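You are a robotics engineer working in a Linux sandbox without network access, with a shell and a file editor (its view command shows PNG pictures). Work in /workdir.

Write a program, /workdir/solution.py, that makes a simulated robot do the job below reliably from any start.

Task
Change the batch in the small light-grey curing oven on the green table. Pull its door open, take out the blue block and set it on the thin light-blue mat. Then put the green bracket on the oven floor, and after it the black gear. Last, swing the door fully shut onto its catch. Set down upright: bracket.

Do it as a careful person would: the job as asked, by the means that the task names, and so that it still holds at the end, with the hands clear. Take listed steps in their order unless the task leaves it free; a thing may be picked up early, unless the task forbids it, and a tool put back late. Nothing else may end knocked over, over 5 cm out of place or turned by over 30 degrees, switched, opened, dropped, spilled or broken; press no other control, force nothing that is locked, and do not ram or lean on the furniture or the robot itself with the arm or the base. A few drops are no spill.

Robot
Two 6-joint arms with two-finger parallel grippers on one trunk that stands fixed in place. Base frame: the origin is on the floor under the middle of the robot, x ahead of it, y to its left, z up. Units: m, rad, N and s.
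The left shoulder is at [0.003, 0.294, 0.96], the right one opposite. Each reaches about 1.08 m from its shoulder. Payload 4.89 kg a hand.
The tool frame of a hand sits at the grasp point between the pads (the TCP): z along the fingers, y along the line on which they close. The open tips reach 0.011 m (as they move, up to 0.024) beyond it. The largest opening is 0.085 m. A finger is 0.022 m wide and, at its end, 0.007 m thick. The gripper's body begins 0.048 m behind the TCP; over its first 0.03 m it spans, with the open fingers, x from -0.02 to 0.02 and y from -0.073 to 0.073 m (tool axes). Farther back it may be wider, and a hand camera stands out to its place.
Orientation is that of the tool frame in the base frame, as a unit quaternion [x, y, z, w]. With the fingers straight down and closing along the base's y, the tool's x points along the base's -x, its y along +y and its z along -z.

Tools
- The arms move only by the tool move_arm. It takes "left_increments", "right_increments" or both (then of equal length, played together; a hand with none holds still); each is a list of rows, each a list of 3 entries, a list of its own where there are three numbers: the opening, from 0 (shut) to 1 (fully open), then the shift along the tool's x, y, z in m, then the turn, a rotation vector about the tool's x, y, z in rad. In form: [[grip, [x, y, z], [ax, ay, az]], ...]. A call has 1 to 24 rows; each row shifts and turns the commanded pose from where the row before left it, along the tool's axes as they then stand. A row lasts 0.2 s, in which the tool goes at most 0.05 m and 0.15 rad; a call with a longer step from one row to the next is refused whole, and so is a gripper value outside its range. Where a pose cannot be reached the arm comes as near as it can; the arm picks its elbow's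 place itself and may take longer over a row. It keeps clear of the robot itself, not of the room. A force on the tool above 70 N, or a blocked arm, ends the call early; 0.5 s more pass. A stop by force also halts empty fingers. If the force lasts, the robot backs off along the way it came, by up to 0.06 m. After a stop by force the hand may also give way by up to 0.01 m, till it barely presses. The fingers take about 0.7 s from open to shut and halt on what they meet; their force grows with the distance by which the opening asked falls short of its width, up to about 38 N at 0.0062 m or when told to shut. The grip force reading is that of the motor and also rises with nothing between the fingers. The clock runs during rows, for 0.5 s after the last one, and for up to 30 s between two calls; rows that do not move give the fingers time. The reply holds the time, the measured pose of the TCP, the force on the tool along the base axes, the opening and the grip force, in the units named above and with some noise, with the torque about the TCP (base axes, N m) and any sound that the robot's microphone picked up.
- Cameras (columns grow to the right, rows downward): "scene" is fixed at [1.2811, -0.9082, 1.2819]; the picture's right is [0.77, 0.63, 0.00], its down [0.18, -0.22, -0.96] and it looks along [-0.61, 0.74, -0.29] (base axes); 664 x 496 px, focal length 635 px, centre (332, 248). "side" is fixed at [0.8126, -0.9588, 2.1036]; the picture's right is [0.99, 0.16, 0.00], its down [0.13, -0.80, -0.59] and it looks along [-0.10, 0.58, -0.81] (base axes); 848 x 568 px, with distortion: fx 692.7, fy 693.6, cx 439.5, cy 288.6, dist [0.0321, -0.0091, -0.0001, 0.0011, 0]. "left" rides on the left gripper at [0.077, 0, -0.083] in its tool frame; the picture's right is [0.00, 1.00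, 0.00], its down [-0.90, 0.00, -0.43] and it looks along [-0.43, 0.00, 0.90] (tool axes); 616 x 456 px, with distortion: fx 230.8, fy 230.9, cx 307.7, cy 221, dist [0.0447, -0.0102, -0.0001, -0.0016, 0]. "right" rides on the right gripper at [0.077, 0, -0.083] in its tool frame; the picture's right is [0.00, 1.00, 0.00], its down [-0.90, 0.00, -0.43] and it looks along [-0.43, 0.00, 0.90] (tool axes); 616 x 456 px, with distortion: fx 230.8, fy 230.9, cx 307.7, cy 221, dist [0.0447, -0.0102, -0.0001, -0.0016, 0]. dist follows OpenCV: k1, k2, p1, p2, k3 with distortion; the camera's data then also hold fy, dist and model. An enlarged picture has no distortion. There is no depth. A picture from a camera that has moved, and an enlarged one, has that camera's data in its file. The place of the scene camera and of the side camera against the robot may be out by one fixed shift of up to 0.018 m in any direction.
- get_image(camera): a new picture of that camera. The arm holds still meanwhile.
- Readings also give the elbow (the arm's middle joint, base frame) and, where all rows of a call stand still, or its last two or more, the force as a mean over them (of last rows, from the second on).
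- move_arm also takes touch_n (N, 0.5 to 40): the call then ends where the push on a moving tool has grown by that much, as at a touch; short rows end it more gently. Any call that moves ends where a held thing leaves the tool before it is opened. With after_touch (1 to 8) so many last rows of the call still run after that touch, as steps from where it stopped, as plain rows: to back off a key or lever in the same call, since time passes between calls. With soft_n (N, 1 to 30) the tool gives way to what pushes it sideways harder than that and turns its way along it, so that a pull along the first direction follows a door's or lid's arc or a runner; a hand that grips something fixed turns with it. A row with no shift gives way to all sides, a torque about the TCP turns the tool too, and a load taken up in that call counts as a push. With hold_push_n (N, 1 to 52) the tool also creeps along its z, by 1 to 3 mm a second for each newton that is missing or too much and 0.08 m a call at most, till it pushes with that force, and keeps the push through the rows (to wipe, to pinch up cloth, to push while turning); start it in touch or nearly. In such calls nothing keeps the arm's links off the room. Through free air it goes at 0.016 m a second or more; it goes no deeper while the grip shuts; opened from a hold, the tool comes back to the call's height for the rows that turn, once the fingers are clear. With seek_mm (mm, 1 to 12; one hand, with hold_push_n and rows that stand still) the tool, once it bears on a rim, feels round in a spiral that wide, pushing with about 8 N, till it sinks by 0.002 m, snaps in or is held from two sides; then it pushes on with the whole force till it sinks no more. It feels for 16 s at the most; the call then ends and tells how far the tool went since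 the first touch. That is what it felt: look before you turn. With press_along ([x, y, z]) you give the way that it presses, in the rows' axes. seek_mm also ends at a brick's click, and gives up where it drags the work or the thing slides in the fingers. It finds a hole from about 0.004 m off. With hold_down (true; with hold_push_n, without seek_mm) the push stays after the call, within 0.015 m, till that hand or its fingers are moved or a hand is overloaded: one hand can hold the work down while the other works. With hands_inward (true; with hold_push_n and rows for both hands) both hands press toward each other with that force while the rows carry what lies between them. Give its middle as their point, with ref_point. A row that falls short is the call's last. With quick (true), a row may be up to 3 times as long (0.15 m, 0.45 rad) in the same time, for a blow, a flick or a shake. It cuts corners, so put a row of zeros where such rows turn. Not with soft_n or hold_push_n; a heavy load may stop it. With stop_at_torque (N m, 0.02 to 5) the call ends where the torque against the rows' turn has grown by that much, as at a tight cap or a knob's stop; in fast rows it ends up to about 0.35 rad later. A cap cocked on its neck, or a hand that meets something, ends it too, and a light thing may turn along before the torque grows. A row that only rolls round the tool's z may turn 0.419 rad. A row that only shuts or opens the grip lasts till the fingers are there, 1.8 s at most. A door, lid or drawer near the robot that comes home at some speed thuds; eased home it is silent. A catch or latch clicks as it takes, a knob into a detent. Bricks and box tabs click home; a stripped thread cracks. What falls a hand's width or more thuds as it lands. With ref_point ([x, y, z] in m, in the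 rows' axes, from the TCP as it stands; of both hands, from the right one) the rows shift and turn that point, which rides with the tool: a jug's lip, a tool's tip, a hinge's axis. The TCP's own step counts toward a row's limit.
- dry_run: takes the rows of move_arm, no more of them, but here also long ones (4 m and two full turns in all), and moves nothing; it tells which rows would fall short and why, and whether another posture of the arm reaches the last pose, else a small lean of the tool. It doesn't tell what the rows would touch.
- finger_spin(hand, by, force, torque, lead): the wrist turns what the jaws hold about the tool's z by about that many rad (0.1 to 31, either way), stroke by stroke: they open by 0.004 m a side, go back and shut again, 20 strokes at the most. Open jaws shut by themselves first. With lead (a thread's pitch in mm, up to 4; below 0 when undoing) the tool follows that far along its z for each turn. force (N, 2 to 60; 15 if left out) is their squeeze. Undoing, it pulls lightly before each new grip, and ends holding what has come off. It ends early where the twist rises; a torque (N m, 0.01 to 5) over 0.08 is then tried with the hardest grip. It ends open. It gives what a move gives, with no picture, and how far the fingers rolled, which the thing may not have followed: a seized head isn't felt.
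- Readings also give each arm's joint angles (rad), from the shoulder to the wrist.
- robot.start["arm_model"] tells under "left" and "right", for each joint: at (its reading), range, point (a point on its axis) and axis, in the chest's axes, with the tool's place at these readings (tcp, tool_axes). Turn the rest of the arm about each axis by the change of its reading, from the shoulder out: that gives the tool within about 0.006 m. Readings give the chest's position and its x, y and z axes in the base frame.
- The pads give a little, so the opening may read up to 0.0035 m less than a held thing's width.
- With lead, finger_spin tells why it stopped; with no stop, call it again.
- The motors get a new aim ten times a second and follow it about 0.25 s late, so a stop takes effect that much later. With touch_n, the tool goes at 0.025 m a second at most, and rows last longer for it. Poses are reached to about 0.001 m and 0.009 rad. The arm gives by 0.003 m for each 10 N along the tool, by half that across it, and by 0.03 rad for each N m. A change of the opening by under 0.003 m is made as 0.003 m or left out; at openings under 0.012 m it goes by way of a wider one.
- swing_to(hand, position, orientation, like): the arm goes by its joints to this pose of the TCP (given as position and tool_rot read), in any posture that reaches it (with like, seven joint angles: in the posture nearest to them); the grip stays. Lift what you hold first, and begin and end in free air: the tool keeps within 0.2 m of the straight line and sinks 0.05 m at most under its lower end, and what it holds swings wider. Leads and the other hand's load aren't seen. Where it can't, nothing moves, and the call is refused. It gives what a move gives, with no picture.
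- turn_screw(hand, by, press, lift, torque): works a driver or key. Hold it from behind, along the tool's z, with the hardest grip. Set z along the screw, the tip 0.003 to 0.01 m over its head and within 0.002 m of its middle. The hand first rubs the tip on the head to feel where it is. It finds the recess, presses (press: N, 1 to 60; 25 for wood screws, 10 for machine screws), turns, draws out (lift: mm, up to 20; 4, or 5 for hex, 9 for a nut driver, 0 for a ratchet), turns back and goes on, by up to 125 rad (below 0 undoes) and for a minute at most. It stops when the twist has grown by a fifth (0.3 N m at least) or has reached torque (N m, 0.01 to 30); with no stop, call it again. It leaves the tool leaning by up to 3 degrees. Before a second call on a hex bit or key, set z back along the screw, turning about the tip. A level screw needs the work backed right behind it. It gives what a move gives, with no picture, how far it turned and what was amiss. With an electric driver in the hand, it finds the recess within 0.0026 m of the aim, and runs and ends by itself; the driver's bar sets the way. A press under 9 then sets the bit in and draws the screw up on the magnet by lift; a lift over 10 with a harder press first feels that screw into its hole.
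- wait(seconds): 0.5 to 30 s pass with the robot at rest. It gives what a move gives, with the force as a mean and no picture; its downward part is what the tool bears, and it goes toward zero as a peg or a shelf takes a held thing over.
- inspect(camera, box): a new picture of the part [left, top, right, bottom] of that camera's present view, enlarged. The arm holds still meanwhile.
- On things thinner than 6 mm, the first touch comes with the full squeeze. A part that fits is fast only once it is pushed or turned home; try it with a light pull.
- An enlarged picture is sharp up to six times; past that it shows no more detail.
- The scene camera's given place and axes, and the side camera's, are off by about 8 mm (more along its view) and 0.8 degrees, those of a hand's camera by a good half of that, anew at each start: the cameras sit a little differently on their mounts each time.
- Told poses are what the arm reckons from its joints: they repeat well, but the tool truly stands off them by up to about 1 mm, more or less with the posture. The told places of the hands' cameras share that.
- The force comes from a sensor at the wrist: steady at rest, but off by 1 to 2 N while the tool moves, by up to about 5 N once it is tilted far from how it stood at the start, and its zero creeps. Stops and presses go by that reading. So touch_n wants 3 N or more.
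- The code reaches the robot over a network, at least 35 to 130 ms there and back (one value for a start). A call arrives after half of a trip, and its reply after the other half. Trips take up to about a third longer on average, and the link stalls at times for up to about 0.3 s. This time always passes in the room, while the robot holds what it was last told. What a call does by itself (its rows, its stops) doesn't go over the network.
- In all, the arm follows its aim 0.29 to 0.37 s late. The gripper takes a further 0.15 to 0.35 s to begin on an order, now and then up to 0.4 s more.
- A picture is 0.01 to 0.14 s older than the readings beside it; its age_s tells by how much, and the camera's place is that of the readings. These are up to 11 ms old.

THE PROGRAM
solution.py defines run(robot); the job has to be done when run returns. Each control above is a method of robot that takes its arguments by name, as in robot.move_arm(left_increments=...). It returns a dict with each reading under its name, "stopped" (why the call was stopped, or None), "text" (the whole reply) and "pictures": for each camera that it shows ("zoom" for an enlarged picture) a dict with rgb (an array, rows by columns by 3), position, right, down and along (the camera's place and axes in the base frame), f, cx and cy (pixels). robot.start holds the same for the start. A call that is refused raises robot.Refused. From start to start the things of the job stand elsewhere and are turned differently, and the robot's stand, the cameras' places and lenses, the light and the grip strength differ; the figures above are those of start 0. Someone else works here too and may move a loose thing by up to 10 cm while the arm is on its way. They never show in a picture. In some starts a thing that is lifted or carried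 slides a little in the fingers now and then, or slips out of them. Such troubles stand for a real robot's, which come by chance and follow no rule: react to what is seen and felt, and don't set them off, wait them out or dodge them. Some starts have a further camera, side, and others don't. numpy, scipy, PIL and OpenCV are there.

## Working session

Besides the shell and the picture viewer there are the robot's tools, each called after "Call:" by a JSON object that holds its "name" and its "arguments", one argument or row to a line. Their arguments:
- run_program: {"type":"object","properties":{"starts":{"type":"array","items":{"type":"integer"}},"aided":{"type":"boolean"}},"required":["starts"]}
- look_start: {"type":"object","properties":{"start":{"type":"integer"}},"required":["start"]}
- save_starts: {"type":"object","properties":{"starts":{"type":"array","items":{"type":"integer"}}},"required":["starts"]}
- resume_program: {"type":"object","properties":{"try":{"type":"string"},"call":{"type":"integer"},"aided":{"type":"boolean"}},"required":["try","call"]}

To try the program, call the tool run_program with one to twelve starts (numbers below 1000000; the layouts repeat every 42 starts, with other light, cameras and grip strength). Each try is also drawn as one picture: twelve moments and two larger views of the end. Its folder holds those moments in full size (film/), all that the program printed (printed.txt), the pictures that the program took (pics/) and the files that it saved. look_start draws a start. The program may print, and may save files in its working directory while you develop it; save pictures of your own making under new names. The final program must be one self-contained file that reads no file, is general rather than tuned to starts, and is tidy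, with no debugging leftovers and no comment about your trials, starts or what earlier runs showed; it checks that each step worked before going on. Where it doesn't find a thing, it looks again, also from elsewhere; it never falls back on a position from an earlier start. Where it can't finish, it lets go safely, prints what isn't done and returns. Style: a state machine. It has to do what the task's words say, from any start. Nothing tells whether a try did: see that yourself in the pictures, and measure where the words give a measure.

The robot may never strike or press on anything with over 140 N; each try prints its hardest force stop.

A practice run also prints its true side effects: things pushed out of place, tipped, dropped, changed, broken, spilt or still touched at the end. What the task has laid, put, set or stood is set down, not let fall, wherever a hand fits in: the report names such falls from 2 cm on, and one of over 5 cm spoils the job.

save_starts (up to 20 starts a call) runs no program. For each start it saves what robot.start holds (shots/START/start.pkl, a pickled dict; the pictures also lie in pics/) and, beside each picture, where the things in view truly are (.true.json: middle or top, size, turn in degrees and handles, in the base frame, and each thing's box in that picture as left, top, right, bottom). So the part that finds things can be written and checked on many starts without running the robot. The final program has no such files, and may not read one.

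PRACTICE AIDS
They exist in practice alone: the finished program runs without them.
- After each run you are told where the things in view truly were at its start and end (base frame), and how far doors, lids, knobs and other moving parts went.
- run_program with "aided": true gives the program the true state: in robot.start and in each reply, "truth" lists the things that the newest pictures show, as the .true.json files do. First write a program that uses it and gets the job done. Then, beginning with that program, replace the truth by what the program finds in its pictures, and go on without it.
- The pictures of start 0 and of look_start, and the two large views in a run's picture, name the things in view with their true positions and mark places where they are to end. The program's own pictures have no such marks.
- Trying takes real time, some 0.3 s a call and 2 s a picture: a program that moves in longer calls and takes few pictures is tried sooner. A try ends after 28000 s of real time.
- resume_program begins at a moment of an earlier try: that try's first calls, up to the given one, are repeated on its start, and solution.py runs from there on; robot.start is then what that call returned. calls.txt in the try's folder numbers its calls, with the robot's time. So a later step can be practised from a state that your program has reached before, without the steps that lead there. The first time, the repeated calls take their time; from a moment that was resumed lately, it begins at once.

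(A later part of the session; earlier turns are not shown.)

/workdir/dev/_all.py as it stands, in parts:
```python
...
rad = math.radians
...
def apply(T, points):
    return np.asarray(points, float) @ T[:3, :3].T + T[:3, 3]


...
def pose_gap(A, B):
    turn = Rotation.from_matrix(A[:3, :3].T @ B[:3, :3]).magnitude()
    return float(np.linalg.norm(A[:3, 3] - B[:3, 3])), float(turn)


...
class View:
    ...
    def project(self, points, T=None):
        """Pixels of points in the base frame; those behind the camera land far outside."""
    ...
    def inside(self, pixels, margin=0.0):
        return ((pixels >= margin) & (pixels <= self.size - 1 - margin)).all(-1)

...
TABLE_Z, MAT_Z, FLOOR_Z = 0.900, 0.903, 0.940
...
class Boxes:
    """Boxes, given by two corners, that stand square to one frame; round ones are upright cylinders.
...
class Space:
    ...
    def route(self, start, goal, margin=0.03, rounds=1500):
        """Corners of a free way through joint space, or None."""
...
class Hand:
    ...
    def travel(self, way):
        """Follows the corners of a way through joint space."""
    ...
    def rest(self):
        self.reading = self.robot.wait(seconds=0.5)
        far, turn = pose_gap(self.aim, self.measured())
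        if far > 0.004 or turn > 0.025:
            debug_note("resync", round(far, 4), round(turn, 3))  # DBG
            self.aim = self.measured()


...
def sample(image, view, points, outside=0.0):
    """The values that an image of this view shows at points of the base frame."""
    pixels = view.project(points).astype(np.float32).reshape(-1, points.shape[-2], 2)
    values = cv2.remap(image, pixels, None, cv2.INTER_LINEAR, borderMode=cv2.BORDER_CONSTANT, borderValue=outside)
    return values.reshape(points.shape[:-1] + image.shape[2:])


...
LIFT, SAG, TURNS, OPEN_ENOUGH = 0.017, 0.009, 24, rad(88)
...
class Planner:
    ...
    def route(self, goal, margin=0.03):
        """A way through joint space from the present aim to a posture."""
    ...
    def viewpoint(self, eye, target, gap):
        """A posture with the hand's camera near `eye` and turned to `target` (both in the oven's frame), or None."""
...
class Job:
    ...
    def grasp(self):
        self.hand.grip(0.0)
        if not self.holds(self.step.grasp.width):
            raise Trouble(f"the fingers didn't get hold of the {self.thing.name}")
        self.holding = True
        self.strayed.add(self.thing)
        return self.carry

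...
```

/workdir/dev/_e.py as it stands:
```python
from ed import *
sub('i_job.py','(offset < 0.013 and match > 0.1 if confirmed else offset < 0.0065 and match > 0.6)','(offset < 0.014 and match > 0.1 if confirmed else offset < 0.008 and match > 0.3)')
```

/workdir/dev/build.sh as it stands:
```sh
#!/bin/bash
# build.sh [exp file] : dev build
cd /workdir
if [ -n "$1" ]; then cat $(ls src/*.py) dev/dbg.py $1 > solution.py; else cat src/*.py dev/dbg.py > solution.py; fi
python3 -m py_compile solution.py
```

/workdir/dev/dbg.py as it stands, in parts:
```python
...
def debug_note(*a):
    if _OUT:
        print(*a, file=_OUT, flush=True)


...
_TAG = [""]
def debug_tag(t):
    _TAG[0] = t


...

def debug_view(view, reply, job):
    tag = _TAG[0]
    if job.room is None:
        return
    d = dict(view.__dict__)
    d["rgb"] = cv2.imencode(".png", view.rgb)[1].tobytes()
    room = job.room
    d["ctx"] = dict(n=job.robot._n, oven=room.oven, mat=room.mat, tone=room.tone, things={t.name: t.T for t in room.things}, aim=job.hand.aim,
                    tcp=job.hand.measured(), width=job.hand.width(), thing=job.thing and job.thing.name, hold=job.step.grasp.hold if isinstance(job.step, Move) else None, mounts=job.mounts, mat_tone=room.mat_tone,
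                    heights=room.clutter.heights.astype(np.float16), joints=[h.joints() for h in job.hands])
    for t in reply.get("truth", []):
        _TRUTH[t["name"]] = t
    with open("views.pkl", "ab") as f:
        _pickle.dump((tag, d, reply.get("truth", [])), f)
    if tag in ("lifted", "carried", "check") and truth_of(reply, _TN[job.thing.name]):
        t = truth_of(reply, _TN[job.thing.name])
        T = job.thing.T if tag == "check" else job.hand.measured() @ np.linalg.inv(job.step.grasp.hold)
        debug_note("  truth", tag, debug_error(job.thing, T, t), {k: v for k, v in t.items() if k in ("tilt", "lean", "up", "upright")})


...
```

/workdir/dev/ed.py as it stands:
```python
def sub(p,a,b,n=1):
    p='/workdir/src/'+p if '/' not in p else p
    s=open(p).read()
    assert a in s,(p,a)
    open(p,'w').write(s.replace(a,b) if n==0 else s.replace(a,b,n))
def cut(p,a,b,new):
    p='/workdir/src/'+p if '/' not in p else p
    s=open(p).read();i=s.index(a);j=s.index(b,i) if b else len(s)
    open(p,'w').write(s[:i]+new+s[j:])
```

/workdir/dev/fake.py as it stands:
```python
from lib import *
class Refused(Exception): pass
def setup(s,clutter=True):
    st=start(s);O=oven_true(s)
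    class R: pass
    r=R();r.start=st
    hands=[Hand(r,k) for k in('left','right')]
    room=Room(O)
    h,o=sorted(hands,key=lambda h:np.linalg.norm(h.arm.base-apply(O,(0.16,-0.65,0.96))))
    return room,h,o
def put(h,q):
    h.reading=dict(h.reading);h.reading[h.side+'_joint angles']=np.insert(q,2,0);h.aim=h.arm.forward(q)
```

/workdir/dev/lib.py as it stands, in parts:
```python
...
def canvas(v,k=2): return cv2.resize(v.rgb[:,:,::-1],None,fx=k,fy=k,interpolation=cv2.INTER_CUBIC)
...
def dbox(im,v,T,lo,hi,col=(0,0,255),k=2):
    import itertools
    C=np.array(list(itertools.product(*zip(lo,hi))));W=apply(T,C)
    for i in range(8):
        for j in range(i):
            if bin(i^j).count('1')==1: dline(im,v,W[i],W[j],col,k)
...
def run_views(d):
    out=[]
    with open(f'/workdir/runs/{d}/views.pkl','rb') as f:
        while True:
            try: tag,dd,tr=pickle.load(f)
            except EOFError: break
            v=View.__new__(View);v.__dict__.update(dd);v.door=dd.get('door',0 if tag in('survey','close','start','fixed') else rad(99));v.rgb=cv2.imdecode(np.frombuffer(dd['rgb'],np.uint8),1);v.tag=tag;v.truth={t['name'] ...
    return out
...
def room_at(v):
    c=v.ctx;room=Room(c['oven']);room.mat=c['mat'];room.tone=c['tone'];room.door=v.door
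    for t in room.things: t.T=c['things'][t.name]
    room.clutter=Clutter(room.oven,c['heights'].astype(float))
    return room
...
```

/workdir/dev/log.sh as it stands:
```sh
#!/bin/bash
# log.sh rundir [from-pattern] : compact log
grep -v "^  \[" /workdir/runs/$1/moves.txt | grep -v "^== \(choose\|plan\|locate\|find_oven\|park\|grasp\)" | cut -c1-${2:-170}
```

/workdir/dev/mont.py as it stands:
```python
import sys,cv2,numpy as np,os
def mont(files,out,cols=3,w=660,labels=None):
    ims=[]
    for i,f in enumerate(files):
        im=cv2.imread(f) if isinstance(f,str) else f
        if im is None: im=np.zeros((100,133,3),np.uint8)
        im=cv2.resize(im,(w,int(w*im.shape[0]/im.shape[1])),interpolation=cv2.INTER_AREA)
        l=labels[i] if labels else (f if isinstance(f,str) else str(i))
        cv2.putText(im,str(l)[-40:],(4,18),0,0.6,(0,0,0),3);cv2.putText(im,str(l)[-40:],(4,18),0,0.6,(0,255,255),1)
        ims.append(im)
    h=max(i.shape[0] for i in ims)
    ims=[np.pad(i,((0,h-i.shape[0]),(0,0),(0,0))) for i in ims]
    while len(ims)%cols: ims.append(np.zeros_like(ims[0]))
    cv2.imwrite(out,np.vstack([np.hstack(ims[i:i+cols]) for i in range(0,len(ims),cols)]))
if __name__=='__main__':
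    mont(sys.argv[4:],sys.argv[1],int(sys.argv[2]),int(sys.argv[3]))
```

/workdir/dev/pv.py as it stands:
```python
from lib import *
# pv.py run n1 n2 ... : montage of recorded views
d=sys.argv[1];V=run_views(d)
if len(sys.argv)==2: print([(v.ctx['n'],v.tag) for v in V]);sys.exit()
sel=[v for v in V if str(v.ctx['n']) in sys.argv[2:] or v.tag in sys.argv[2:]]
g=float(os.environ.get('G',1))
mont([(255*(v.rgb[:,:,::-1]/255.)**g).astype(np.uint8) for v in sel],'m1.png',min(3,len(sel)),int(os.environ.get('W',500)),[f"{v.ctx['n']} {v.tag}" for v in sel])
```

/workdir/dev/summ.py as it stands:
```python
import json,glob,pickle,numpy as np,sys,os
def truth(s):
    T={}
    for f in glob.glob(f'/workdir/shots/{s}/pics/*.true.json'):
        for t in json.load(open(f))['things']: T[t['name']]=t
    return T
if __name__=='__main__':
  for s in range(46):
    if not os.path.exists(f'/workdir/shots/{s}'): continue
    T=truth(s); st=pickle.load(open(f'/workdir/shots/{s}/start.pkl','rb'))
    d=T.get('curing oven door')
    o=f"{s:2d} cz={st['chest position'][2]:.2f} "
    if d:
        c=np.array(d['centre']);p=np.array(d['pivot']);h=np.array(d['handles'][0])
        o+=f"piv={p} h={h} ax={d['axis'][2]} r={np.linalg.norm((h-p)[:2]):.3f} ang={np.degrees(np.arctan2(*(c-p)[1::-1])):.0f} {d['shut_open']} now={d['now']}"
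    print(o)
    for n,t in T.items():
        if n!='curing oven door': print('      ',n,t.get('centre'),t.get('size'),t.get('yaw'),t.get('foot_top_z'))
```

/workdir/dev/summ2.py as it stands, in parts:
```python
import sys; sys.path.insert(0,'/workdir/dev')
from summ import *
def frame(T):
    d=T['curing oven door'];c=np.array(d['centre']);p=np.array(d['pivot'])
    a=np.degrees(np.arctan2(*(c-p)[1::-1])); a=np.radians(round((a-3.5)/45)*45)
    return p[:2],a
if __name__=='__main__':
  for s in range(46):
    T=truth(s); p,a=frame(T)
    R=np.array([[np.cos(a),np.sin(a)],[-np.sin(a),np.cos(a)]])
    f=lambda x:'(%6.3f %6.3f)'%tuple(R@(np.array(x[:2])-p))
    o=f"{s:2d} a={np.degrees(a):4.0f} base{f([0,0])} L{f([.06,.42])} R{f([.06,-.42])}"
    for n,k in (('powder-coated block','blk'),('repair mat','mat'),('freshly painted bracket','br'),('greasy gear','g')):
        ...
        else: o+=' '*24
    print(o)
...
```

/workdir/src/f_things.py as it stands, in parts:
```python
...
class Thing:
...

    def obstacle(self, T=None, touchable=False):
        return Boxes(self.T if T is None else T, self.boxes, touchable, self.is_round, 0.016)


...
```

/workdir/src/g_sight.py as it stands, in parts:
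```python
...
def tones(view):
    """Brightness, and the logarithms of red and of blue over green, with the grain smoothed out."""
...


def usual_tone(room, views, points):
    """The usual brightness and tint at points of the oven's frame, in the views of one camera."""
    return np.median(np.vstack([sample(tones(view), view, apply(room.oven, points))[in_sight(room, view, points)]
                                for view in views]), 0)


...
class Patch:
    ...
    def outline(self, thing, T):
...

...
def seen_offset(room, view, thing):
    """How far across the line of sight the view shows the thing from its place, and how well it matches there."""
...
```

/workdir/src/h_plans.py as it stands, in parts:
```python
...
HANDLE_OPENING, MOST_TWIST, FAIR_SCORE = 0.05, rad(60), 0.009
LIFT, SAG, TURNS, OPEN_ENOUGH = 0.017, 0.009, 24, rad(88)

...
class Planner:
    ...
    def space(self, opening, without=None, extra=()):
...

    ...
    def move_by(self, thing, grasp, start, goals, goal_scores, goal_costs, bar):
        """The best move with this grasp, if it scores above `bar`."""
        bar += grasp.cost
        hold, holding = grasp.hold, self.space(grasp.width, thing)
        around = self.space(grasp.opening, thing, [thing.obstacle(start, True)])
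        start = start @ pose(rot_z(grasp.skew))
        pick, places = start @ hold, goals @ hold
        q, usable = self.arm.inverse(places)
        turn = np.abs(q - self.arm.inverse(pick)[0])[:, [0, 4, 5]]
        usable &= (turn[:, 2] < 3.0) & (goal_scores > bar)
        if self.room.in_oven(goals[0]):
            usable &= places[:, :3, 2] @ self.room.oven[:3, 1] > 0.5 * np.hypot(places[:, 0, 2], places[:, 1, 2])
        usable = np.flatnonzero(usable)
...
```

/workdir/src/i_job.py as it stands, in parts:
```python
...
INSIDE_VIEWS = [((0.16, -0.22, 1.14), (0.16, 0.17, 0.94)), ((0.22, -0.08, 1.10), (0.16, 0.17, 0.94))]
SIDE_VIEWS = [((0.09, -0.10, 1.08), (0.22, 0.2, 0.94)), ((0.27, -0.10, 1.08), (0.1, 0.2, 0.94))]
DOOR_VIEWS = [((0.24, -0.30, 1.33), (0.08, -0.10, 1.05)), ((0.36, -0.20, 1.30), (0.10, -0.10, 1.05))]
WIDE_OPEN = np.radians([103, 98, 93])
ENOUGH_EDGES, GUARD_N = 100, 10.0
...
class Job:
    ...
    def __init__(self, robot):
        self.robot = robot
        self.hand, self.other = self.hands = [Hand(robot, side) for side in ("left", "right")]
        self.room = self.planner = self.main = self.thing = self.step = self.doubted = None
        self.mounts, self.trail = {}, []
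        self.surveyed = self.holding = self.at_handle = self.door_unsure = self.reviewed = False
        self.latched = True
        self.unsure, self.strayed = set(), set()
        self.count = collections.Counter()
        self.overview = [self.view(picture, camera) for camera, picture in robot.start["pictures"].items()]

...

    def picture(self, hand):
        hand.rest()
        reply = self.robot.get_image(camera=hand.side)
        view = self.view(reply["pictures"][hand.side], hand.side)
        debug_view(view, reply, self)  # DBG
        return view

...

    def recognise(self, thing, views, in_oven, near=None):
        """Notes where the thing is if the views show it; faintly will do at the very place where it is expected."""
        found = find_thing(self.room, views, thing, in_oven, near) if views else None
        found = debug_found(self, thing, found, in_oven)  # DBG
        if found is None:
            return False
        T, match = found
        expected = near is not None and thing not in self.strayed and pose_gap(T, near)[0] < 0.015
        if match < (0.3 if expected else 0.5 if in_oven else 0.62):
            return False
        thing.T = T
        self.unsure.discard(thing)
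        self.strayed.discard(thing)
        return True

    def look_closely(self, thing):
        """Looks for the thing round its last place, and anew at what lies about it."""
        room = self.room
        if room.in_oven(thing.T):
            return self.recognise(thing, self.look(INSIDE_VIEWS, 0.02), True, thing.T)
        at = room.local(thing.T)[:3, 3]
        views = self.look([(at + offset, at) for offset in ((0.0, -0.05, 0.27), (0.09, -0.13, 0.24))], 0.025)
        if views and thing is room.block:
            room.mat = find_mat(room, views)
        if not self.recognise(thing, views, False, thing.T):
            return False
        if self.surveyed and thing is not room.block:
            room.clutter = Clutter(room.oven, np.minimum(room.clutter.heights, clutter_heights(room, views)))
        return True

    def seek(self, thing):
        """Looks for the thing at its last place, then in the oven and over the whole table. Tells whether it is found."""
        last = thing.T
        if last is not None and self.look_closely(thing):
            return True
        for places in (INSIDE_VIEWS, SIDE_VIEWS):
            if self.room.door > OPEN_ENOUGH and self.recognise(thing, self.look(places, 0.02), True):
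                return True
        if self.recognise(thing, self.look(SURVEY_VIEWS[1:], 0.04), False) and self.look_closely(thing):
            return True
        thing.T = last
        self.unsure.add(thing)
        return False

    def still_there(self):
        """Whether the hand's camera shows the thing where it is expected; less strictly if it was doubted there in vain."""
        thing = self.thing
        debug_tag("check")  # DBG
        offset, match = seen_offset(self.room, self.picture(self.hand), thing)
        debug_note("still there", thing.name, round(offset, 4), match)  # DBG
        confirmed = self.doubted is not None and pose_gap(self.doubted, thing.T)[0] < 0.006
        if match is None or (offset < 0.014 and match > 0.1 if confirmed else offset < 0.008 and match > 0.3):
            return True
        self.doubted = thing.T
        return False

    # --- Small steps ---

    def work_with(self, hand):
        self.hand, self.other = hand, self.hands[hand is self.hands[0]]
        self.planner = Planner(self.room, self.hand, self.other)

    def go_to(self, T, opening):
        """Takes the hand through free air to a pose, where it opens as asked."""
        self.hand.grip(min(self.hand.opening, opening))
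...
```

View /workdir/dev/m1.png

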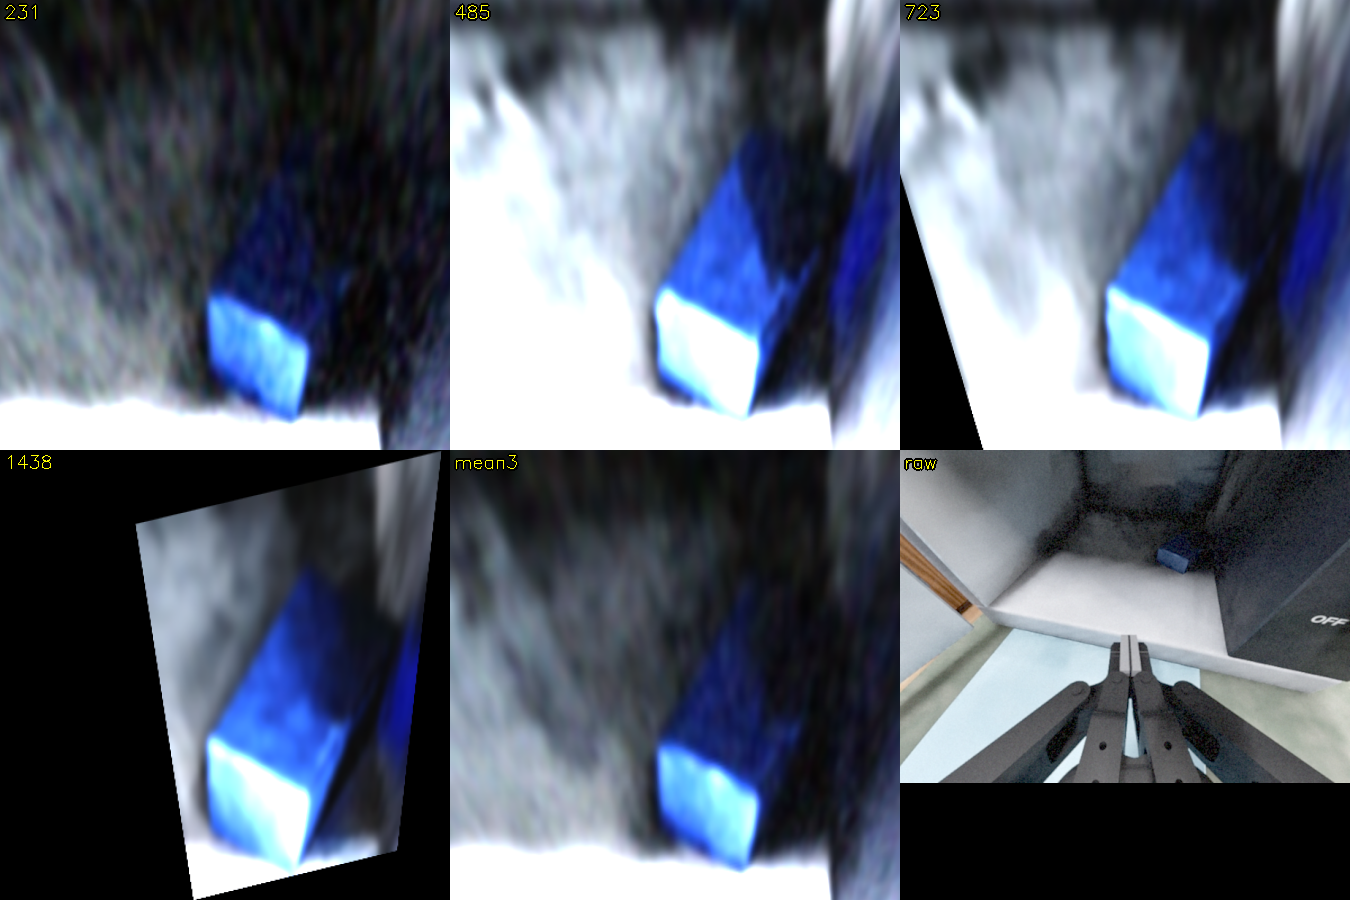

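```bash
cd /workdir; python3 - <<'E'
import sys; sys.path.insert(0,'dev')
from ed import *
sub('g_sight.py','''def usual_tone(''','''def dark_part(view, points):
    """The box of the picture round points that it shows only dimly, or None if they are well lit or out of view."""
    pixels = view.project(points)
    shown = view.inside(pixels)
    if shown.mean() < 0.5 or np.percentile(sample(tones(view), view, points)[shown, 0], 80) > 50:
        return None
    low, high = pixels[shown].min(0), pixels[shown].max(0)
    margin = 25 + 0.25 * (high - low).max()
    return np.clip([low - margin, high + margin], 0, view.size).astype(int).ravel().tolist()


def usual_tone(''')
sub('f_things.py','''    def obstacle(self, T=None''','''    def core(self):
        """Points of the base frame that lie well inside the thing's outline."""
        return apply(self.T, 0.7 * self.skin + 0.3 * self.skin.mean(0))

    def obstacle(self, T=None''')
cut('i_job.py','    def picture(self, hand):','    def recognise(','''    def picture(self, hand, spot=None):
        """A view from the hand's camera. If the points `spot` lie in the dark, it is enlarged there, which exposes it anew."""
        hand.rest()
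        reply = self.robot.get_image(camera=hand.side)
        view = self.view(reply["pictures"][hand.side], hand.side)
        box = None if spot is None else dark_part(view, spot)
        if box:
            debug_view(view, reply, self, "dim")  # DBG
            view = self.view(self.robot.inspect(camera=hand.side, box=box)["pictures"]["zoom"], hand.side)
        debug_view(view, reply, self)  # DBG
        return view

    def look(self, places, gap, spot=None):
        """Views from those of the places that the arm can get to."""
        views = []
        for eye, target in places:
            posture = self.planner.viewpoint(np.array(eye), np.array(target), gap)
            if posture is not None:
                self.hand.travel(self.planner.route(posture, max(gap, 0.03)))
                debug_tag("inside" if gap == 0.02 else "door" if places is DOOR_VIEWS else "close" if gap < 0.03 else "search" if self.surveyed else "survey")  # DBG
                views.append(self.picture(self.hand, spot))
        return views

    def spot_of(self, thing):
        """The points at which a picture has to be bright enough to show the thing's colour; the black gear needs none."""
        return None if thing is self.room.gear else thing.core()

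''')
sub('i_job.py','''self.recognise(thing, self.look(INSIDE_VIEWS, 0.02), True, thing.T)''','''self.recognise(thing, self.look(INSIDE_VIEWS, 0.02, self.spot_of(thing)), True, thing.T)''')
sub('i_job.py','''        for places in (INSIDE_VIEWS, SIDE_VIEWS):
            if self.room.door > OPEN_ENOUGH and self.recognise(thing, self.look(places, 0.02), True):
                return True
''','''        back = apply(self.room.oven, BACK_OF_FLOOR)
        for places, spot in ((INSIDE_VIEWS, None), (INSIDE_VIEWS[1:] + SIDE_VIEWS, back)) * int(self.room.door > OPEN_ENOUGH):
            if self.recognise(thing, self.look(places, 0.02, spot), True) and self.look_closely(thing):
                return True
''')
sub('i_job.py','''WIDE_OPEN =''','''BACK_OF_FLOOR = list(itertools.product(np.linspace(0.07, 0.25, 5), np.linspace(0.19, 0.31, 4), [FLOOR_Z]))
WIDE_OPEN =''')
cut('i_job.py','    def still_there(self):','    # --- Small steps','''    def still_there(self):
        """Whether the hand's camera shows the thing where it is expected; less strictly if it was doubted there in vain."""
        thing = self.thing
        in_vain = sum(pose_gap(T, thing.T)[0] < 0.012 for T in self.doubted)
        if in_vain > 1:
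            return True
        debug_tag("check")  # DBG
        offset, match = seen_offset(self.room, self.picture(self.hand, self.spot_of(thing)), thing)
        debug_note("still there", thing.name, round(offset, 4), match and round(match, 2))  # DBG
        if match is None or (offset < 0.014 and match > 0.1 if in_vain else offset < 0.008 and match > 0.3):
            return True
        self.doubted.append(thing.T)
        return False

''')
sub('i_job.py','self.thing = self.step = self.doubted = None','self.thing = self.step = None')
sub('i_job.py','self.mounts, self.trail = {}, []','self.mounts, self.trail, self.doubted = {}, [], []')
sub('/workdir/dev/dbg.py','''def debug_view(view, reply, job):
    tag = _TAG[0]''','''def debug_view(view, reply, job, tag=None):
    tag = tag or _TAG[0]
    if tag == "dim":
        debug_note("dim")''')
E
dev/build.sh; for s in 217 225 226; do echo "#### $s"; dev/log.sh 020_start$s 130 | grep -v "still there\|^==" ; done
```

```text
#### 217
first 221
survey 3 296
survey 4 372
found bracket (0.358,-0.279,0.900,-115) q=0.95 
found bracket (0.358,-0.278,0.900,-114) q=0.96 
found gear (0.261,-0.132,0.900,135) q=0.91 
found gear (0.263,-0.130,0.900,135) q=0.77 
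plan gear 20mm p60 h-15 w0.025 z0.917 (0.263,-0.130,0.900,135) -> (0.340,-0.130,0.900,105)
found gear (0.263,-0.129,0.900,135) q=0.66 
plan gear 20mm p60 h-15 w0.025 z0.917 (0.263,-0.129,0.900,135) -> (0.340,-0.130,0.900,105)
set down dz 0.0014
found gear (0.339,-0.133,0.900,135) q=0.89 
door seen 103.5 believed 103.0 true None
found block (0.190,0.187,0.940,155) q=0.99 
shove twist 0.02 (0.217,0.219,0.940,125)
found block (0.216,0.216,0.940,-58) q=0.99 
shove drag 0.02 (0.130,0.070,0.940,-58)
found block (0.133,0.076,0.940,-66) q=0.99 
plan block 17mm p52u h-150 w0.05 z0.972 (0.133,0.076,0.940,-74) -> (0.065,-0.164,0.903,30)
set down dz 0.0024
found block (0.064,-0.167,0.903,-150) q=1.00 
plan bracket 7mm p33u h75 w0.006 z0.957 (0.358,-0.278,0.900,-114) -> (0.182,0.155,0.940,-15)
found bracket (0.390,-0.222,0.900,-113) q=0.95 
plan bracket 18mm p33 h15 w0.006 z0.957 (0.390,-0.222,0.900,-113) -> (0.300,-0.250,0.900,-75)
set down dz 0.0002
found bracket (0.300,-0.249,0.900,-74) q=0.97 
plan bracket 7mm p33u h75 w0.006 z0.957 (0.300,-0.249,0.900,-74) -> (0.182,0.155,0.940,-15)
set down dz -0.0001
found bracket (0.182,0.159,0.940,-14) q=0.88 
plan gear 17mm p39 h45 w0.025 z0.957 (0.339,-0.133,0.900,135) -> (0.232,0.075,0.940,-165)
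set down dz -0.0013
found gear (0.237,0.078,0.940,135) q=0.70 
found bracket (0.182,0.160,0.940,-14) q=0.83 
found gear (0.236,0.078,0.940,135) q=0.68 
found block (0.063,-0.167,0.903,-148) q=0.98 
click True
door seen 0.0 believed 0.0 true None
found block (0.064,-0.167,0.903,-149) q=0.98 
#### 225
first 238
survey 5 362
found bracket (0.580,-0.191,0.900,-140) q=0.96 
found bracket (0.580,-0.192,0.900,-141) q=0.96 
found gear (0.696,-0.203,0.900,45) q=0.94 
found gear (0.697,-0.206,0.900,45) q=0.89 
door seen 103.5 believed 103.0 true None
found block (0.162,0.242,0.940,-154) q=0.97 
shove drag 0.02 (0.160,0.135,0.940,-154)
found block (0.162,0.242,0.940,-154) q=0.96 
shove drag 0.02 (0.160,0.135,0.940,-154)
found block (0.162,0.242,0.940,-154) q=0.96 
shove drag 0.02 (0.160,0.135,0.940,-154)
found block (0.163,0.241,0.940,-156) q=0.97 
shove drag 0.02 (0.160,0.135,0.940,-156)
found block (0.162,0.242,0.940,25) q=0.97 
shove drag 0.02 (0.160,0.135,0.940,25)
found block (0.158,0.143,0.940,-149) q=0.99 
shove twist 0.02 (0.124,0.173,0.940,-115)
found block (0.121,0.171,0.940,70) q=0.99 
shove drag 0.02 (0.160,0.100,0.940,70)
resync 0.0041 0.008
found block (0.158,0.105,0.940,-106) q=0.98 
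plan block 18mm p52u h60 w0.05 z0.949 (0.158,0.105,0.940,-106) -> (0.185,-0.180,0.903,-120)
set down dz -0.0031
found block (0.183,-0.183,0.903,-120) q=0.97 
plan bracket 13mm p33 h105 w0.006 z0.957 (0.580,-0.192,0.900,-141) -> (0.107,0.155,0.940,-165)
set down dz 0.0004
found bracket (0.107,0.161,0.940,-165) q=0.82 
plan gear 17mm p45 h60 w0.025 z0.957 (0.697,-0.206,0.900,45) -> (0.182,0.075,0.940,120)
set down dz 0.0017
found gear (0.180,0.080,0.940,45) q=0.74 
found bracket (0.107,0.161,0.940,-166) q=0.81 
found gear (0.180,0.081,0.940,45) q=0.74 
found block (0.183,-0.181,0.903,59) q=0.93 
click True
door seen 0.5 believed 0.0 true None
found block (0.182,-0.180,0.903,61) q=0.97 
#### 226
first 215
survey 5 384
found bracket (0.285,-0.244,0.900,83) q=0.97 
found bracket (0.284,-0.243,0.900,82) q=0.96 
found gear (0.387,-0.066,0.900,45) q=0.89 
found gear (0.386,-0.064,0.900,45) q=0.92 
door seen 103.0 believed 103.0 true None
found block (0.076,0.185,0.940,-116) q=0.98 
shove drag 0.018 (0.100,0.100,0.940,-116)
found block (0.102,0.101,0.940,-113) q=0.98 
shove drag 0.017 (0.220,0.070,0.940,-113)
found block (0.217,0.068,0.940,69) q=0.99 
plan block 19mm p45 h75 w0.05 z0.949 (0.217,0.068,0.940,69) -> (0.130,-0.155,0.903,75)
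found block (0.233,0.099,0.940,49) q=0.98 
shove drag 0.02 (0.130,0.070,0.940,49)
found block (0.134,0.068,0.940,-136) q=0.98 
shove twist 0.015 (0.070,0.092,0.940,-85)
found block (0.073,0.087,0.940,106) q=0.98 
shove drag 0.02 (0.130,0.100,0.940,106)
found block (0.126,0.094,0.940,124) q=0.99 
plan block 19mm p45 h135 w0.05 z0.949 (0.126,0.094,0.940,124) -> (0.130,-0.155,0.903,135)
set down dz -0.0033
found block (0.131,-0.155,0.903,134) q=0.96 
plan bracket 17mm p39u h135 w0.006 z0.957 (0.284,-0.243,0.900,82) -> (0.107,0.115,0.940,45)
set down dz 0.0009
found bracket (0.106,0.121,0.940,46) q=0.97 
plan gear 18mm p45 h90 w0.025 z0.957 (0.386,-0.064,0.900,45) -> (0.182,0.095,0.940,90)
set down dz -0.0009
found gear (0.183,0.098,0.940,45) q=0.64 
found bracket (0.106,0.122,0.940,46) q=0.96 
found gear (0.184,0.100,0.940,45) q=0.63 
found block (0.133,-0.157,0.903,135) q=0.95 
click True
door seen 0.0 believed 0.0 true None
found block (0.135,-0.157,0.903,134) q=0.95 
```

```bash
cd /workdir; dev/log.sh 020_start225 130 | sed -n 12,36p; echo; dev/log.sh 020_start226 130 | sed -n 22,34p; cat runs/020_start226/printed.txt | head
```

```text
found block (0.162,0.242,0.940,-154) q=0.97 
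shove drag 0.02 (0.160,0.135,0.940,-154)
== shove block [54] cpu=10
still there block 0.002 0.9642699676391557
still there block 0.0025 0.848147979220968
still there block 0.032 0.2961578748900155
found block (0.162,0.242,0.940,-154) q=0.96 
shove drag 0.02 (0.160,0.135,0.940,-154)
== shove block [70] cpu=12
still there block 0.0011 0.9744269657989927
still there block 0.0016 0.8997979797979798
still there block 0.0329 0.31227458214986903
found block (0.162,0.242,0.940,-154) q=0.96 
shove drag 0.02 (0.160,0.135,0.940,-154)
== shove block [86] cpu=13
still there block 0.001 0.9806890211960693
still there block 0.0021 0.9064212419942637
still there block 0.0347 0.25982844289263407
found block (0.163,0.241,0.940,-156) q=0.97 
shove drag 0.02 (0.160,0.135,0.940,-156)
== shove block [102] cpu=15
still there block 0.0011 0.9845230369889683
still there block 0.0022 0.8847294025859167
still there block 0.0383 0.28407933823096276
found block (0.162,0.242,0.940,25) q=0.97 

still there block 0.001 0.9838560885608856
still there block 0.0011 0.9839400428265525
found block (0.217,0.068,0.940,69) q=0.99 
plan block 19mm p45 h75 w0.05 z0.949 (0.217,0.068,0.940,69) -> (0.130,-0.155,0.903,75)
== approach block [89] cpu=11
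still there block 0.0047 0.8864937083664554
still there block 0.0036 0.902875136248032
still there block 0.0301 0.21536782517139919
found block (0.233,0.099,0.940,49) q=0.98 
shove drag 0.02 (0.130,0.070,0.940,49)
== shove block [107] cpu=13
still there block 0.0015 0.9493000862844448
still there block 0.0016 0.9618866126727013
Done: the block is on the mat, the bracket and the gear are in the oven, and its door is shut.
```

```bash
cd /workdir; grep -n -A14 "approach block \[89\]" runs/020_start226/moves.txt | cut -c1-170; cd dev; G=0.6 python3 pv.py 020_start226 89 92 95 98 104 107; python3 pv.py 020_start226 | head -c 700
```

```text
81:== approach block [89] cpu=11
82-  [90] t=160.0 l n=21  off=1.8mm/0.008 F=[-0.8  0.3 -0.3] w=0.0000 gf=35.7  
83-  [91] t=161.8 l n=1  off=1.8mm/0.008 F=[-0.7  0.3 -0.4] w=0.0785 gf=0.0  
84-still there block 0.0047 0.8864937083664554
85-  [94] t=166.7 l n=4 ['touch_n'] off=2.6mm/0.008 F=[-0.7  0.2  0.4] w=0.0785 gf=0.1  
86-still there block 0.0036 0.902875136248032
87-  [97] t=171.7 l n=4 ['touch_n'] off=3.1mm/0.006 F=[-1.1  0.9 -0.1] w=0.0785 gf=0.4  
88-still there block 0.0301 0.21536782517139919
89-  [100] t=175.3 l n=8  off=2.5mm/0.008 F=[-0.7  0.4 -0.1] w=0.0785 gf=0.0  
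90-== locate block [100] cpu=11
91-  [101] t=177.3 l n=1  off=2.6mm/0.008 F=[-0.8  0.4 -0.2] w=0.0000 gf=35.4  
92-  [102] t=182.5 l n=22  off=2.2mm/0.013 F=[-2.1  0.6 -0.3] w=0.0000 gf=35.2  
93-  [105] t=185.4 l n=3  off=2.7mm/0.011 F=[-2.5  0.6  0.3] w=0.0000 gf=35.7  
94-found block (0.233,0.099,0.940,49) q=0.98 
95-== choose block [107] cpu=12
[(5, 'survey'), (8, 'survey'), (11, 'survey'), (14, 'survey'), (17, 'survey'), (20, 'close'), (23, 'close'), (26, 'close'), (29, 'close'), (44, 'door'), (47, 'door'), (50, 'inside'), (53, 'inside'), (56, 'check'), (59, 'check'), (62, 'check'), (68, 'inside'), (71, 'inside'), (74, 'check'), (77, 'check'), (80, 'check'), (86, 'inside'), (89, 'inside'), (93, 'check'), (96, 'check'), (99, 'check'), (104, 'inside'), (107, 'inside'), (110, 'check'), (113, 'check'), (116, 'check'), (122, 'inside'), (125, 'inside'), (128, 'check'), (131, 'check'), (134, 'check'), (140, 'inside'), (143, 'inside'), (146, 'check'), (149, 'check'), (152, 'check'), (158, 'inside'), (161, 'inside'), (165, 'check'), (168, 
```

View /workdir/dev/m1.png

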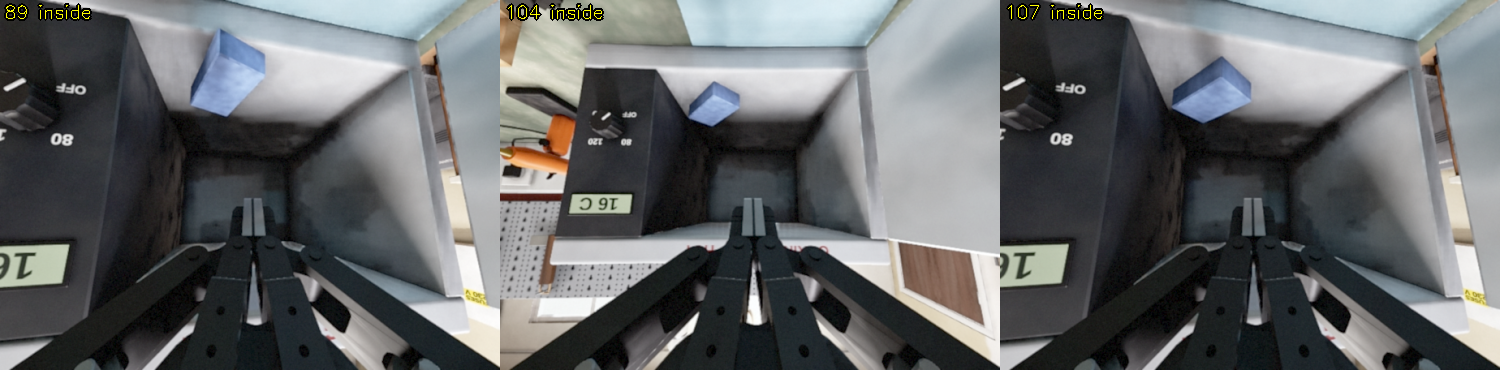

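```bash
cd /workdir/dev; cat > ck.py <<'E'
from lib import *
# ck.py run n... : views with believed outline of the current thing
V=run_views(sys.argv[1]);ims=[];lab=[]
for v in V:
    if str(v.ctx['n']) in sys.argv[2:]:
        v.rgb=(255*(v.rgb/255.)**float(os.environ.get('G',0.6))).astype(np.uint8);im=canvas(v,1)
        room=room_at(v)
        for th in room.things:
            if th.T is not None:
                for lo,hi in th.boxes: dbox(im,v,th.T,lo,hi,k=1)
        ims.append(im);lab.append(f"{v.ctx['n']} {v.tag}")
mont(ims,'m1.png',min(3,len(ims)),int(os.environ.get('W',560)),lab)
E
python3 ck.py 020_start226 93 96 99
```

```text
(no output)
```

View /workdir/dev/m1.png

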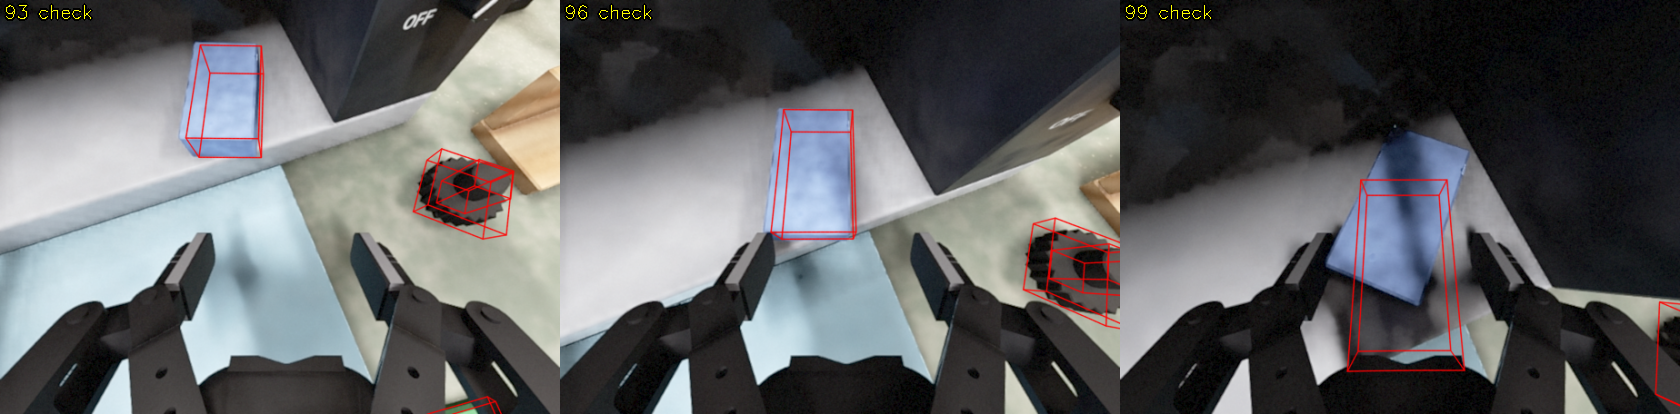

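```bash
cd /workdir; cat dev/mc.py; python3 - <<'E'
import sys; sys.path.insert(0,'dev')
from ed import *
sub('f_things.py','''    def obstacle(self, T=None, touchable=False):
        return Boxes(self.T if T is None else T, self.boxes, touchable, self.is_round, 0.016)''','''    def obstacle(self, T=None, touchable=False, doubt=0.0):
        """The thing as an obstacle, widened by the doubt about its place."""
        boxes = self.boxes + doubt * np.array([(-1, -1, 0), (1, 1, 0)])
        return Boxes(self.T if T is None else T, boxes, touchable, self.is_round, 0.016 + doubt)''')
sub('h_plans.py','''around = self.space(grasp.opening, thing, [thing.obstacle(start, True)])''','''around = self.space(grasp.opening, thing, [thing.obstacle(start, True, DOUBT)])''')
sub('h_plans.py','''LIFT, SAG, TURNS, OPEN_ENOUGH = 0.017, 0.009, 24, rad(88)''','''LIFT, SAG, DOUBT, TURNS, OPEN_ENOUGH = 0.017, 0.009, 0.004, 24, rad(88)''')
E
```

```text
from t15 import *
from layouts import room_of
def plan_thing(room,P,th,most):
    o=th.name[:2]+loc(room,th.T);n=0
    for k in range(most+1):
        m=P.next_step(th,k<most)
        if m is None: o+=' stuck';return None,o,9
        if isinstance(m,Shove): th.T=m.end;o+=f" {'D' if m.presses else 'T'}{m.score*1000:.0f}{loc(room,th.T)}";n+=.25;continue
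        th.T=m.carry[-1]
        if th is room.block or room.in_oven(th.T) or room.door==0: return m,o+' => '+show(room,m),n
        o+=' stage '+show(room,m);n+=1
    return None,o,9
def jog(room,th,rng):
    for _ in range(200):
        a=rng.uniform(0,7);T=shifted(th.T,rng.uniform(.02,.1)*np.array([math.cos(a),math.sin(a),0]));P=apply(room.local(T),th.skin)
        if th is room.block:
            if P[:,0].min()<.025 or P[:,0].max()>.29 or P[:,1].min()<.03 or P[:,1].max()>.35: continue
        else:
            if P[:,1].min()<-.31: continue
            obs=[o for o in room.obstacles(th) if not getattr(o,'touchable',0)]
            if min(o.distance(apply(T,th.skin)+.004*UP).min() for o in obs)<.008: continue
            T[2,3]=room.level(T[:3,3])
        th.T=T;return
if __name__=='__main__':
  mode=sys.argv[1];seed=int(sys.argv[2]);tot=[]
  for l in (map(int,sys.argv[3:]) if sys.argv[3:] else range(42)):
    room,P=room_of(l,0);rng=np.random.default_rng(seed*100+l);t=time.time();out=[]
    if mode!='block':
      for th in room.things[1:]:
        if room.door_gap(th,th.T)<.012: out.append('door '+plan_thing(room,P,th,1)[1])
    room.door=rad(103)
    for th in room.things:
        if mode=='block' and th is not room.block: break
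        if mode=='table' and th is room.block: th.T=room.mat@flat_pose(0.03,0,0,0);continue
        if seed: jog(room,th,rng)
        m,o,n=plan_thing(room,P,th,10 if th is room.block else 2)
        tot.append(score_of(m))
        if score_of(m)<.009 or n>=1 or os.environ.get('V'): out.append(o)
    if out: print(f'{l}{P.hand.side[0]}',' | '.join(out),f'{time.time()-t:.0f}s',flush=True)
  print('n',len(tot),'median',np.median(tot).round(4),'fails',sum(x<0 for x in tot),'cpu',round(time.process_time()))
```

```bash
cd /workdir/dev; (timeout 570 python3 mc.py all 0 > o1.txt 2>&1 &) ; sleep 5; timeout 560 python3 mc.py block 1 > o2.txt 2>&1; cut -c1-260 o1.txt; echo; grep -v "=> [12][0-9]" o2.txt | cut -c1-260
```

```text
0r br(0.78,-0.18,-90) => 6mm p39u h135 z0.957 (0.11,0.12,45) 13s
2r ge(0.45,0.05,90) stuck 6s
7r door ge(0.26,-0.13,-114) => 20mm p60u h-0 z0.917 (0.34,-0.13,-135) | br(0.36,-0.28,-115) => 8mm p39u h105 z0.957 (0.13,0.16,15) 6s

26l bl(0.15,0.29,48) stuck 6s
33r bl(0.19,0.32,174) stuck 9s
n 42 median 0.0195 fails 2 cpu 85
```

```bash
cd /workdir/dev; sleep 100; cut -c1-260 o1.txt; cat t15.py layouts.py | head -80
```

```text
0r br(0.78,-0.18,-90) => 6mm p39u h135 z0.957 (0.11,0.12,45) 13s
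2r ge(0.45,0.05,90) stuck 6s
7r door ge(0.26,-0.13,-114) => 20mm p60u h-0 z0.917 (0.34,-0.13,-135) | br(0.36,-0.28,-115) => 8mm p39u h105 z0.957 (0.13,0.16,15) 6s
14l bl(0.19,0.18,41) D18(0.13,0.07,41) T19(0.09,0.10,77) D20(0.13,0.07,77) T13(0.09,0.07,106) D20(0.16,0.07,106) => 19mm p33 h135 z0.949 (0.24,-0.15,135) 16s
21l br(0.42,-0.27,103) => 7mm p33u h105 z0.957 (0.13,0.16,-165) 8s
from t13 import *
from fake import *
def prepare(d):
    V,T,Sv,room=load(d)
    _,h,o=setup(run_start(d)%42)
    Sv=Sv+[v for v in V if v.tag=='close']
    room.mat=find_mat(room,Sv)
    for th in(room.bracket,room.gear): th.T=find_thing(room,Sv,th,False)[0]
    room.clutter=find_clutter(room,Sv)
    h.arm.spare(room.table_top(),h.joints()[0])
    put(o,Planner(room,o,h).parking())
    room.door=rad(103);room.block.T=tpose(T[TN['block']])
    return room,Planner(room,h,o)
def loc(room,T):
    L=room.local(T);return f'({L[0,3]:.2f},{L[1,3]:.2f},{math.degrees(yaw_of(L)):.0f})'
def show(room,m):
    if m is None: return 'NONE'
    g=m.carry[-1]@m.grasp.hold;z=room.local(g)[:3,2]
    return f"{m.score*1000:.0f}mm p{math.degrees(math.asin(-z[2])):.0f}{'u' if g[2,0]<0 else ''} h{math.degrees(math.atan2(z[1],z[0])):.0f} z{max(T[2,3] for T in m.carry):.3f} {loc(room,m.carry[-1])}"
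def play(room,P,o):
    t=time.time();b=room.block;o+=' '+loc(room,b.T)
    for k in range(6):
        m=P.move(b,b.T,*P.mat_goals())
        if m and m.score>0.009: break
        sh=P.arrangement()
        if not sh: o+=' stuck';break
        b.T=sh.end;o+=f" {'D' if sh.presses else 'T'}{sh.score*1000:.0f}{loc(room,b.T)}"
    o+=f' => {show(room,m)} {time.time()-t:.0f}s'
    b.T=m.carry[-1] if m else None
    for th in(room.bracket,room.gear):
        t=time.time();m=P.move(th,th.T,*P.oven_goals(th));o+=f' | {th.name[:2]} {show(room,m)} {time.time()-t:.0f}s'
        if m is None or m.score<.008:
            m2=P.move(th,th.T,*P.table_goals(th));o+=f' stage {show(room,m2)}'
            if m2: th.T=m2.carry[-1];m=P.move(th,th.T,*P.oven_goals(th));o+=f' then {show(room,m)}'
        if m: th.T=m.carry[-1]
    print(o,flush=True)
if __name__=='__main__':
  ims=[]
  for d in (sys.argv[1:] or RUNS()):
    room,P=prepare(d)
    ims.append(cv2.resize(cv2.applyColorMap(np.clip(room.clutter.heights.T[::-1]*1700,0,255).astype(np.uint8),cv2.COLORMAP_TURBO),(330,240),interpolation=0))
    play(room,P,d[9:])
  mont(ims,'m1.png',4,330,RUNS())
def why(space,T):
    q,ok=space.arm.inverse(T)
    if not ok[0]: return 'IK'+''.join(f' q{i}={q[0,i]:.2f}' for i in range(6) if not space.arm.low[i]<=q[0,i]<=space.arm.high[i])
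    parts=space.arm.balls(q,space.tool)[1:];best=(9,'')
    names=['walls','floor','body','clutter','door']
    for k,ob in enumerate(space.obstacles):
        for nm,(m,r) in zip(('upper','fore','wrist','tool'),parts):
            g=ob.distance(m)[0]-r
            if ob.touchable: g=np.r_[g[:-space.tips]+ob.leeway,g[-space.tips:]*5] if nm=='tool' else g+ob.leeway
            i=int(g.argmin())
            if g[i]<best[0]: best=(g[i],f"{names[k] if k<5 else 'other' if isinstance(ob,Balls) else 'self' if ob.touchable else 'thing'}/{nm}"+(str((apply(np.linalg.inv(T),m[0,i])*1000).round().astype(int).tolist()).replace(' ','') if nm=='tool' else ''))
    g=space.gaps(q)[0]
    return f'{g*1000:.0f}:'+(best[1] if best[0]<g+1e-4 else 'own')
def gname(g):
    z=g.hold[:3,2];return f"h{math.degrees(math.atan2(z[1],z[0])):.0f}p{math.degrees(math.asin(-z[2])):.0f}{'u' if g.hold[2,0]<0 else ''}"
from lib import *
NAMES={'block':'powder-coated block','bracket':'freshly painted bracket','gear':'greasy gear','mat':'repair mat','strap':'strap buckle'}
def layout(l):
    "true poses in the oven frame (x,y,yaw deg)"
    out={}
    for s in ALL:
        if s%42!=l: continue
        T=truth(s);O=oven_true(s)
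        for n,t in T.items():
            if 'yaw' not in t or 'centre' not in t or n in out: continue
            p=apply(np.linalg.inv(O),t['centre'])
            out[n]=(round(float(p[0]),3),round(float(p[1]),3),round(float(wrap(rad(t['yaw'])-yaw_of(O))*180/np.pi)),t['size'],t['foot_top_z'])
    return out
from fake import *
EXTRA={1:'014_start43',21:'014_start63',38:'014_start80'}
def room_of(l,door=99):
    room,h,o=setup(l);L=layout(l)
    def P_(n,z): x,y,a=L[n][:3];return room.oven@flat_pose(x,y,z,rad(a))
    room.block.T=tpose(all_truth(run_views(EXTRA[l]))[TN['block']]) if l in EXTRA else P_(TN['block'],FLOOR_Z)
    room.bracket.T=P_(TN['bracket'],TABLE_Z);room.gear.T=P_(TN['gear'],TABLE_Z);room.mat=P_(TN['mat'],MAT_Z)
    cells=np.insert(Clutter.cells(),2,.9,-1);H=np.zeros(cells.shape[:2])
    def box(T,a,b,z):
```

```bash
cd /workdir/dev; sleep 60; cut -c1-260 o1.txt | tail -n +6; sed -n 18,40p layouts.py; cat fake.py
```

```text
22r door ge(0.26,-0.16,123) => 20mm p60 h135 z0.957 (0.42,-0.13,120) 7s
26l bl(0.19,0.20,48) D20(0.16,0.07,48) D20(0.13,0.07,48) T15(0.08,0.09,84) D20(0.13,0.07,84) T13(0.10,0.07,109) D20(0.16,0.07,109) => 19mm p33 h105 z0.949 (0.17,-0.18,105) 10s
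28l br(0.62,-0.21,159) stage 19mm p80u h-90 z0.917 (0.38,-0.13,180) => 15mm p28 h120 z0.957 (0.11,0.14,-150) 12s
    def P_(n,z): x,y,a=L[n][:3];return room.oven@flat_pose(x,y,z,rad(a))
    room.block.T=tpose(all_truth(run_views(EXTRA[l]))[TN['block']]) if l in EXTRA else P_(TN['block'],FLOOR_Z)
    room.bracket.T=P_(TN['bracket'],TABLE_Z);room.gear.T=P_(TN['gear'],TABLE_Z);room.mat=P_(TN['mat'],MAT_Z)
    cells=np.insert(Clutter.cells(),2,.9,-1);H=np.zeros(cells.shape[:2])
    def box(T,a,b,z):
        p=apply(np.linalg.inv(T),cells);H[(abs(p[...,0])<a)&(abs(p[...,1])<b)]=z
    I=lambda x,y:flat_pose(x,y,0,0)
    box(I(.78,-.065),.07,.026,.06);box(I(.61,.2),.035,.075,.06);box(I(.61,.22),.025,.05,.2);box(I(.87,.2),.04,.075,.2);box(I(.96,-.07),.06,.07,.11)
    if TN['wood'] in L: box(I(*L[TN['wood']][:2]),.062,.046,.09)
    if TN['strap'] in L: x,y,a=L[TN['strap']][:3];box(flat_pose(x,y,0,rad(a)),.063,.011,.017)
    room.clutter=Clutter(room.oven,H);room.door=rad(door)
    h.arm.spare(room.table_top(),h.joints()[0]);put(o,Planner(room,o,h).parking())
    return room,Planner(room,h,o)
from lib import *
class Refused(Exception): pass
def setup(s,clutter=True):
    st=start(s);O=oven_true(s)
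    class R: pass
    r=R();r.start=st
    hands=[Hand(r,k) for k in('left','right')]
    room=Room(O)
    h,o=sorted(hands,key=lambda h:np.linalg.norm(h.arm.base-apply(O,(0.16,-0.65,0.96))))
    return room,h,o
def put(h,q):
    h.reading=dict(h.reading);h.reading[h.side+'_joint angles']=np.insert(q,2,0);h.aim=h.arm.forward(q)
```

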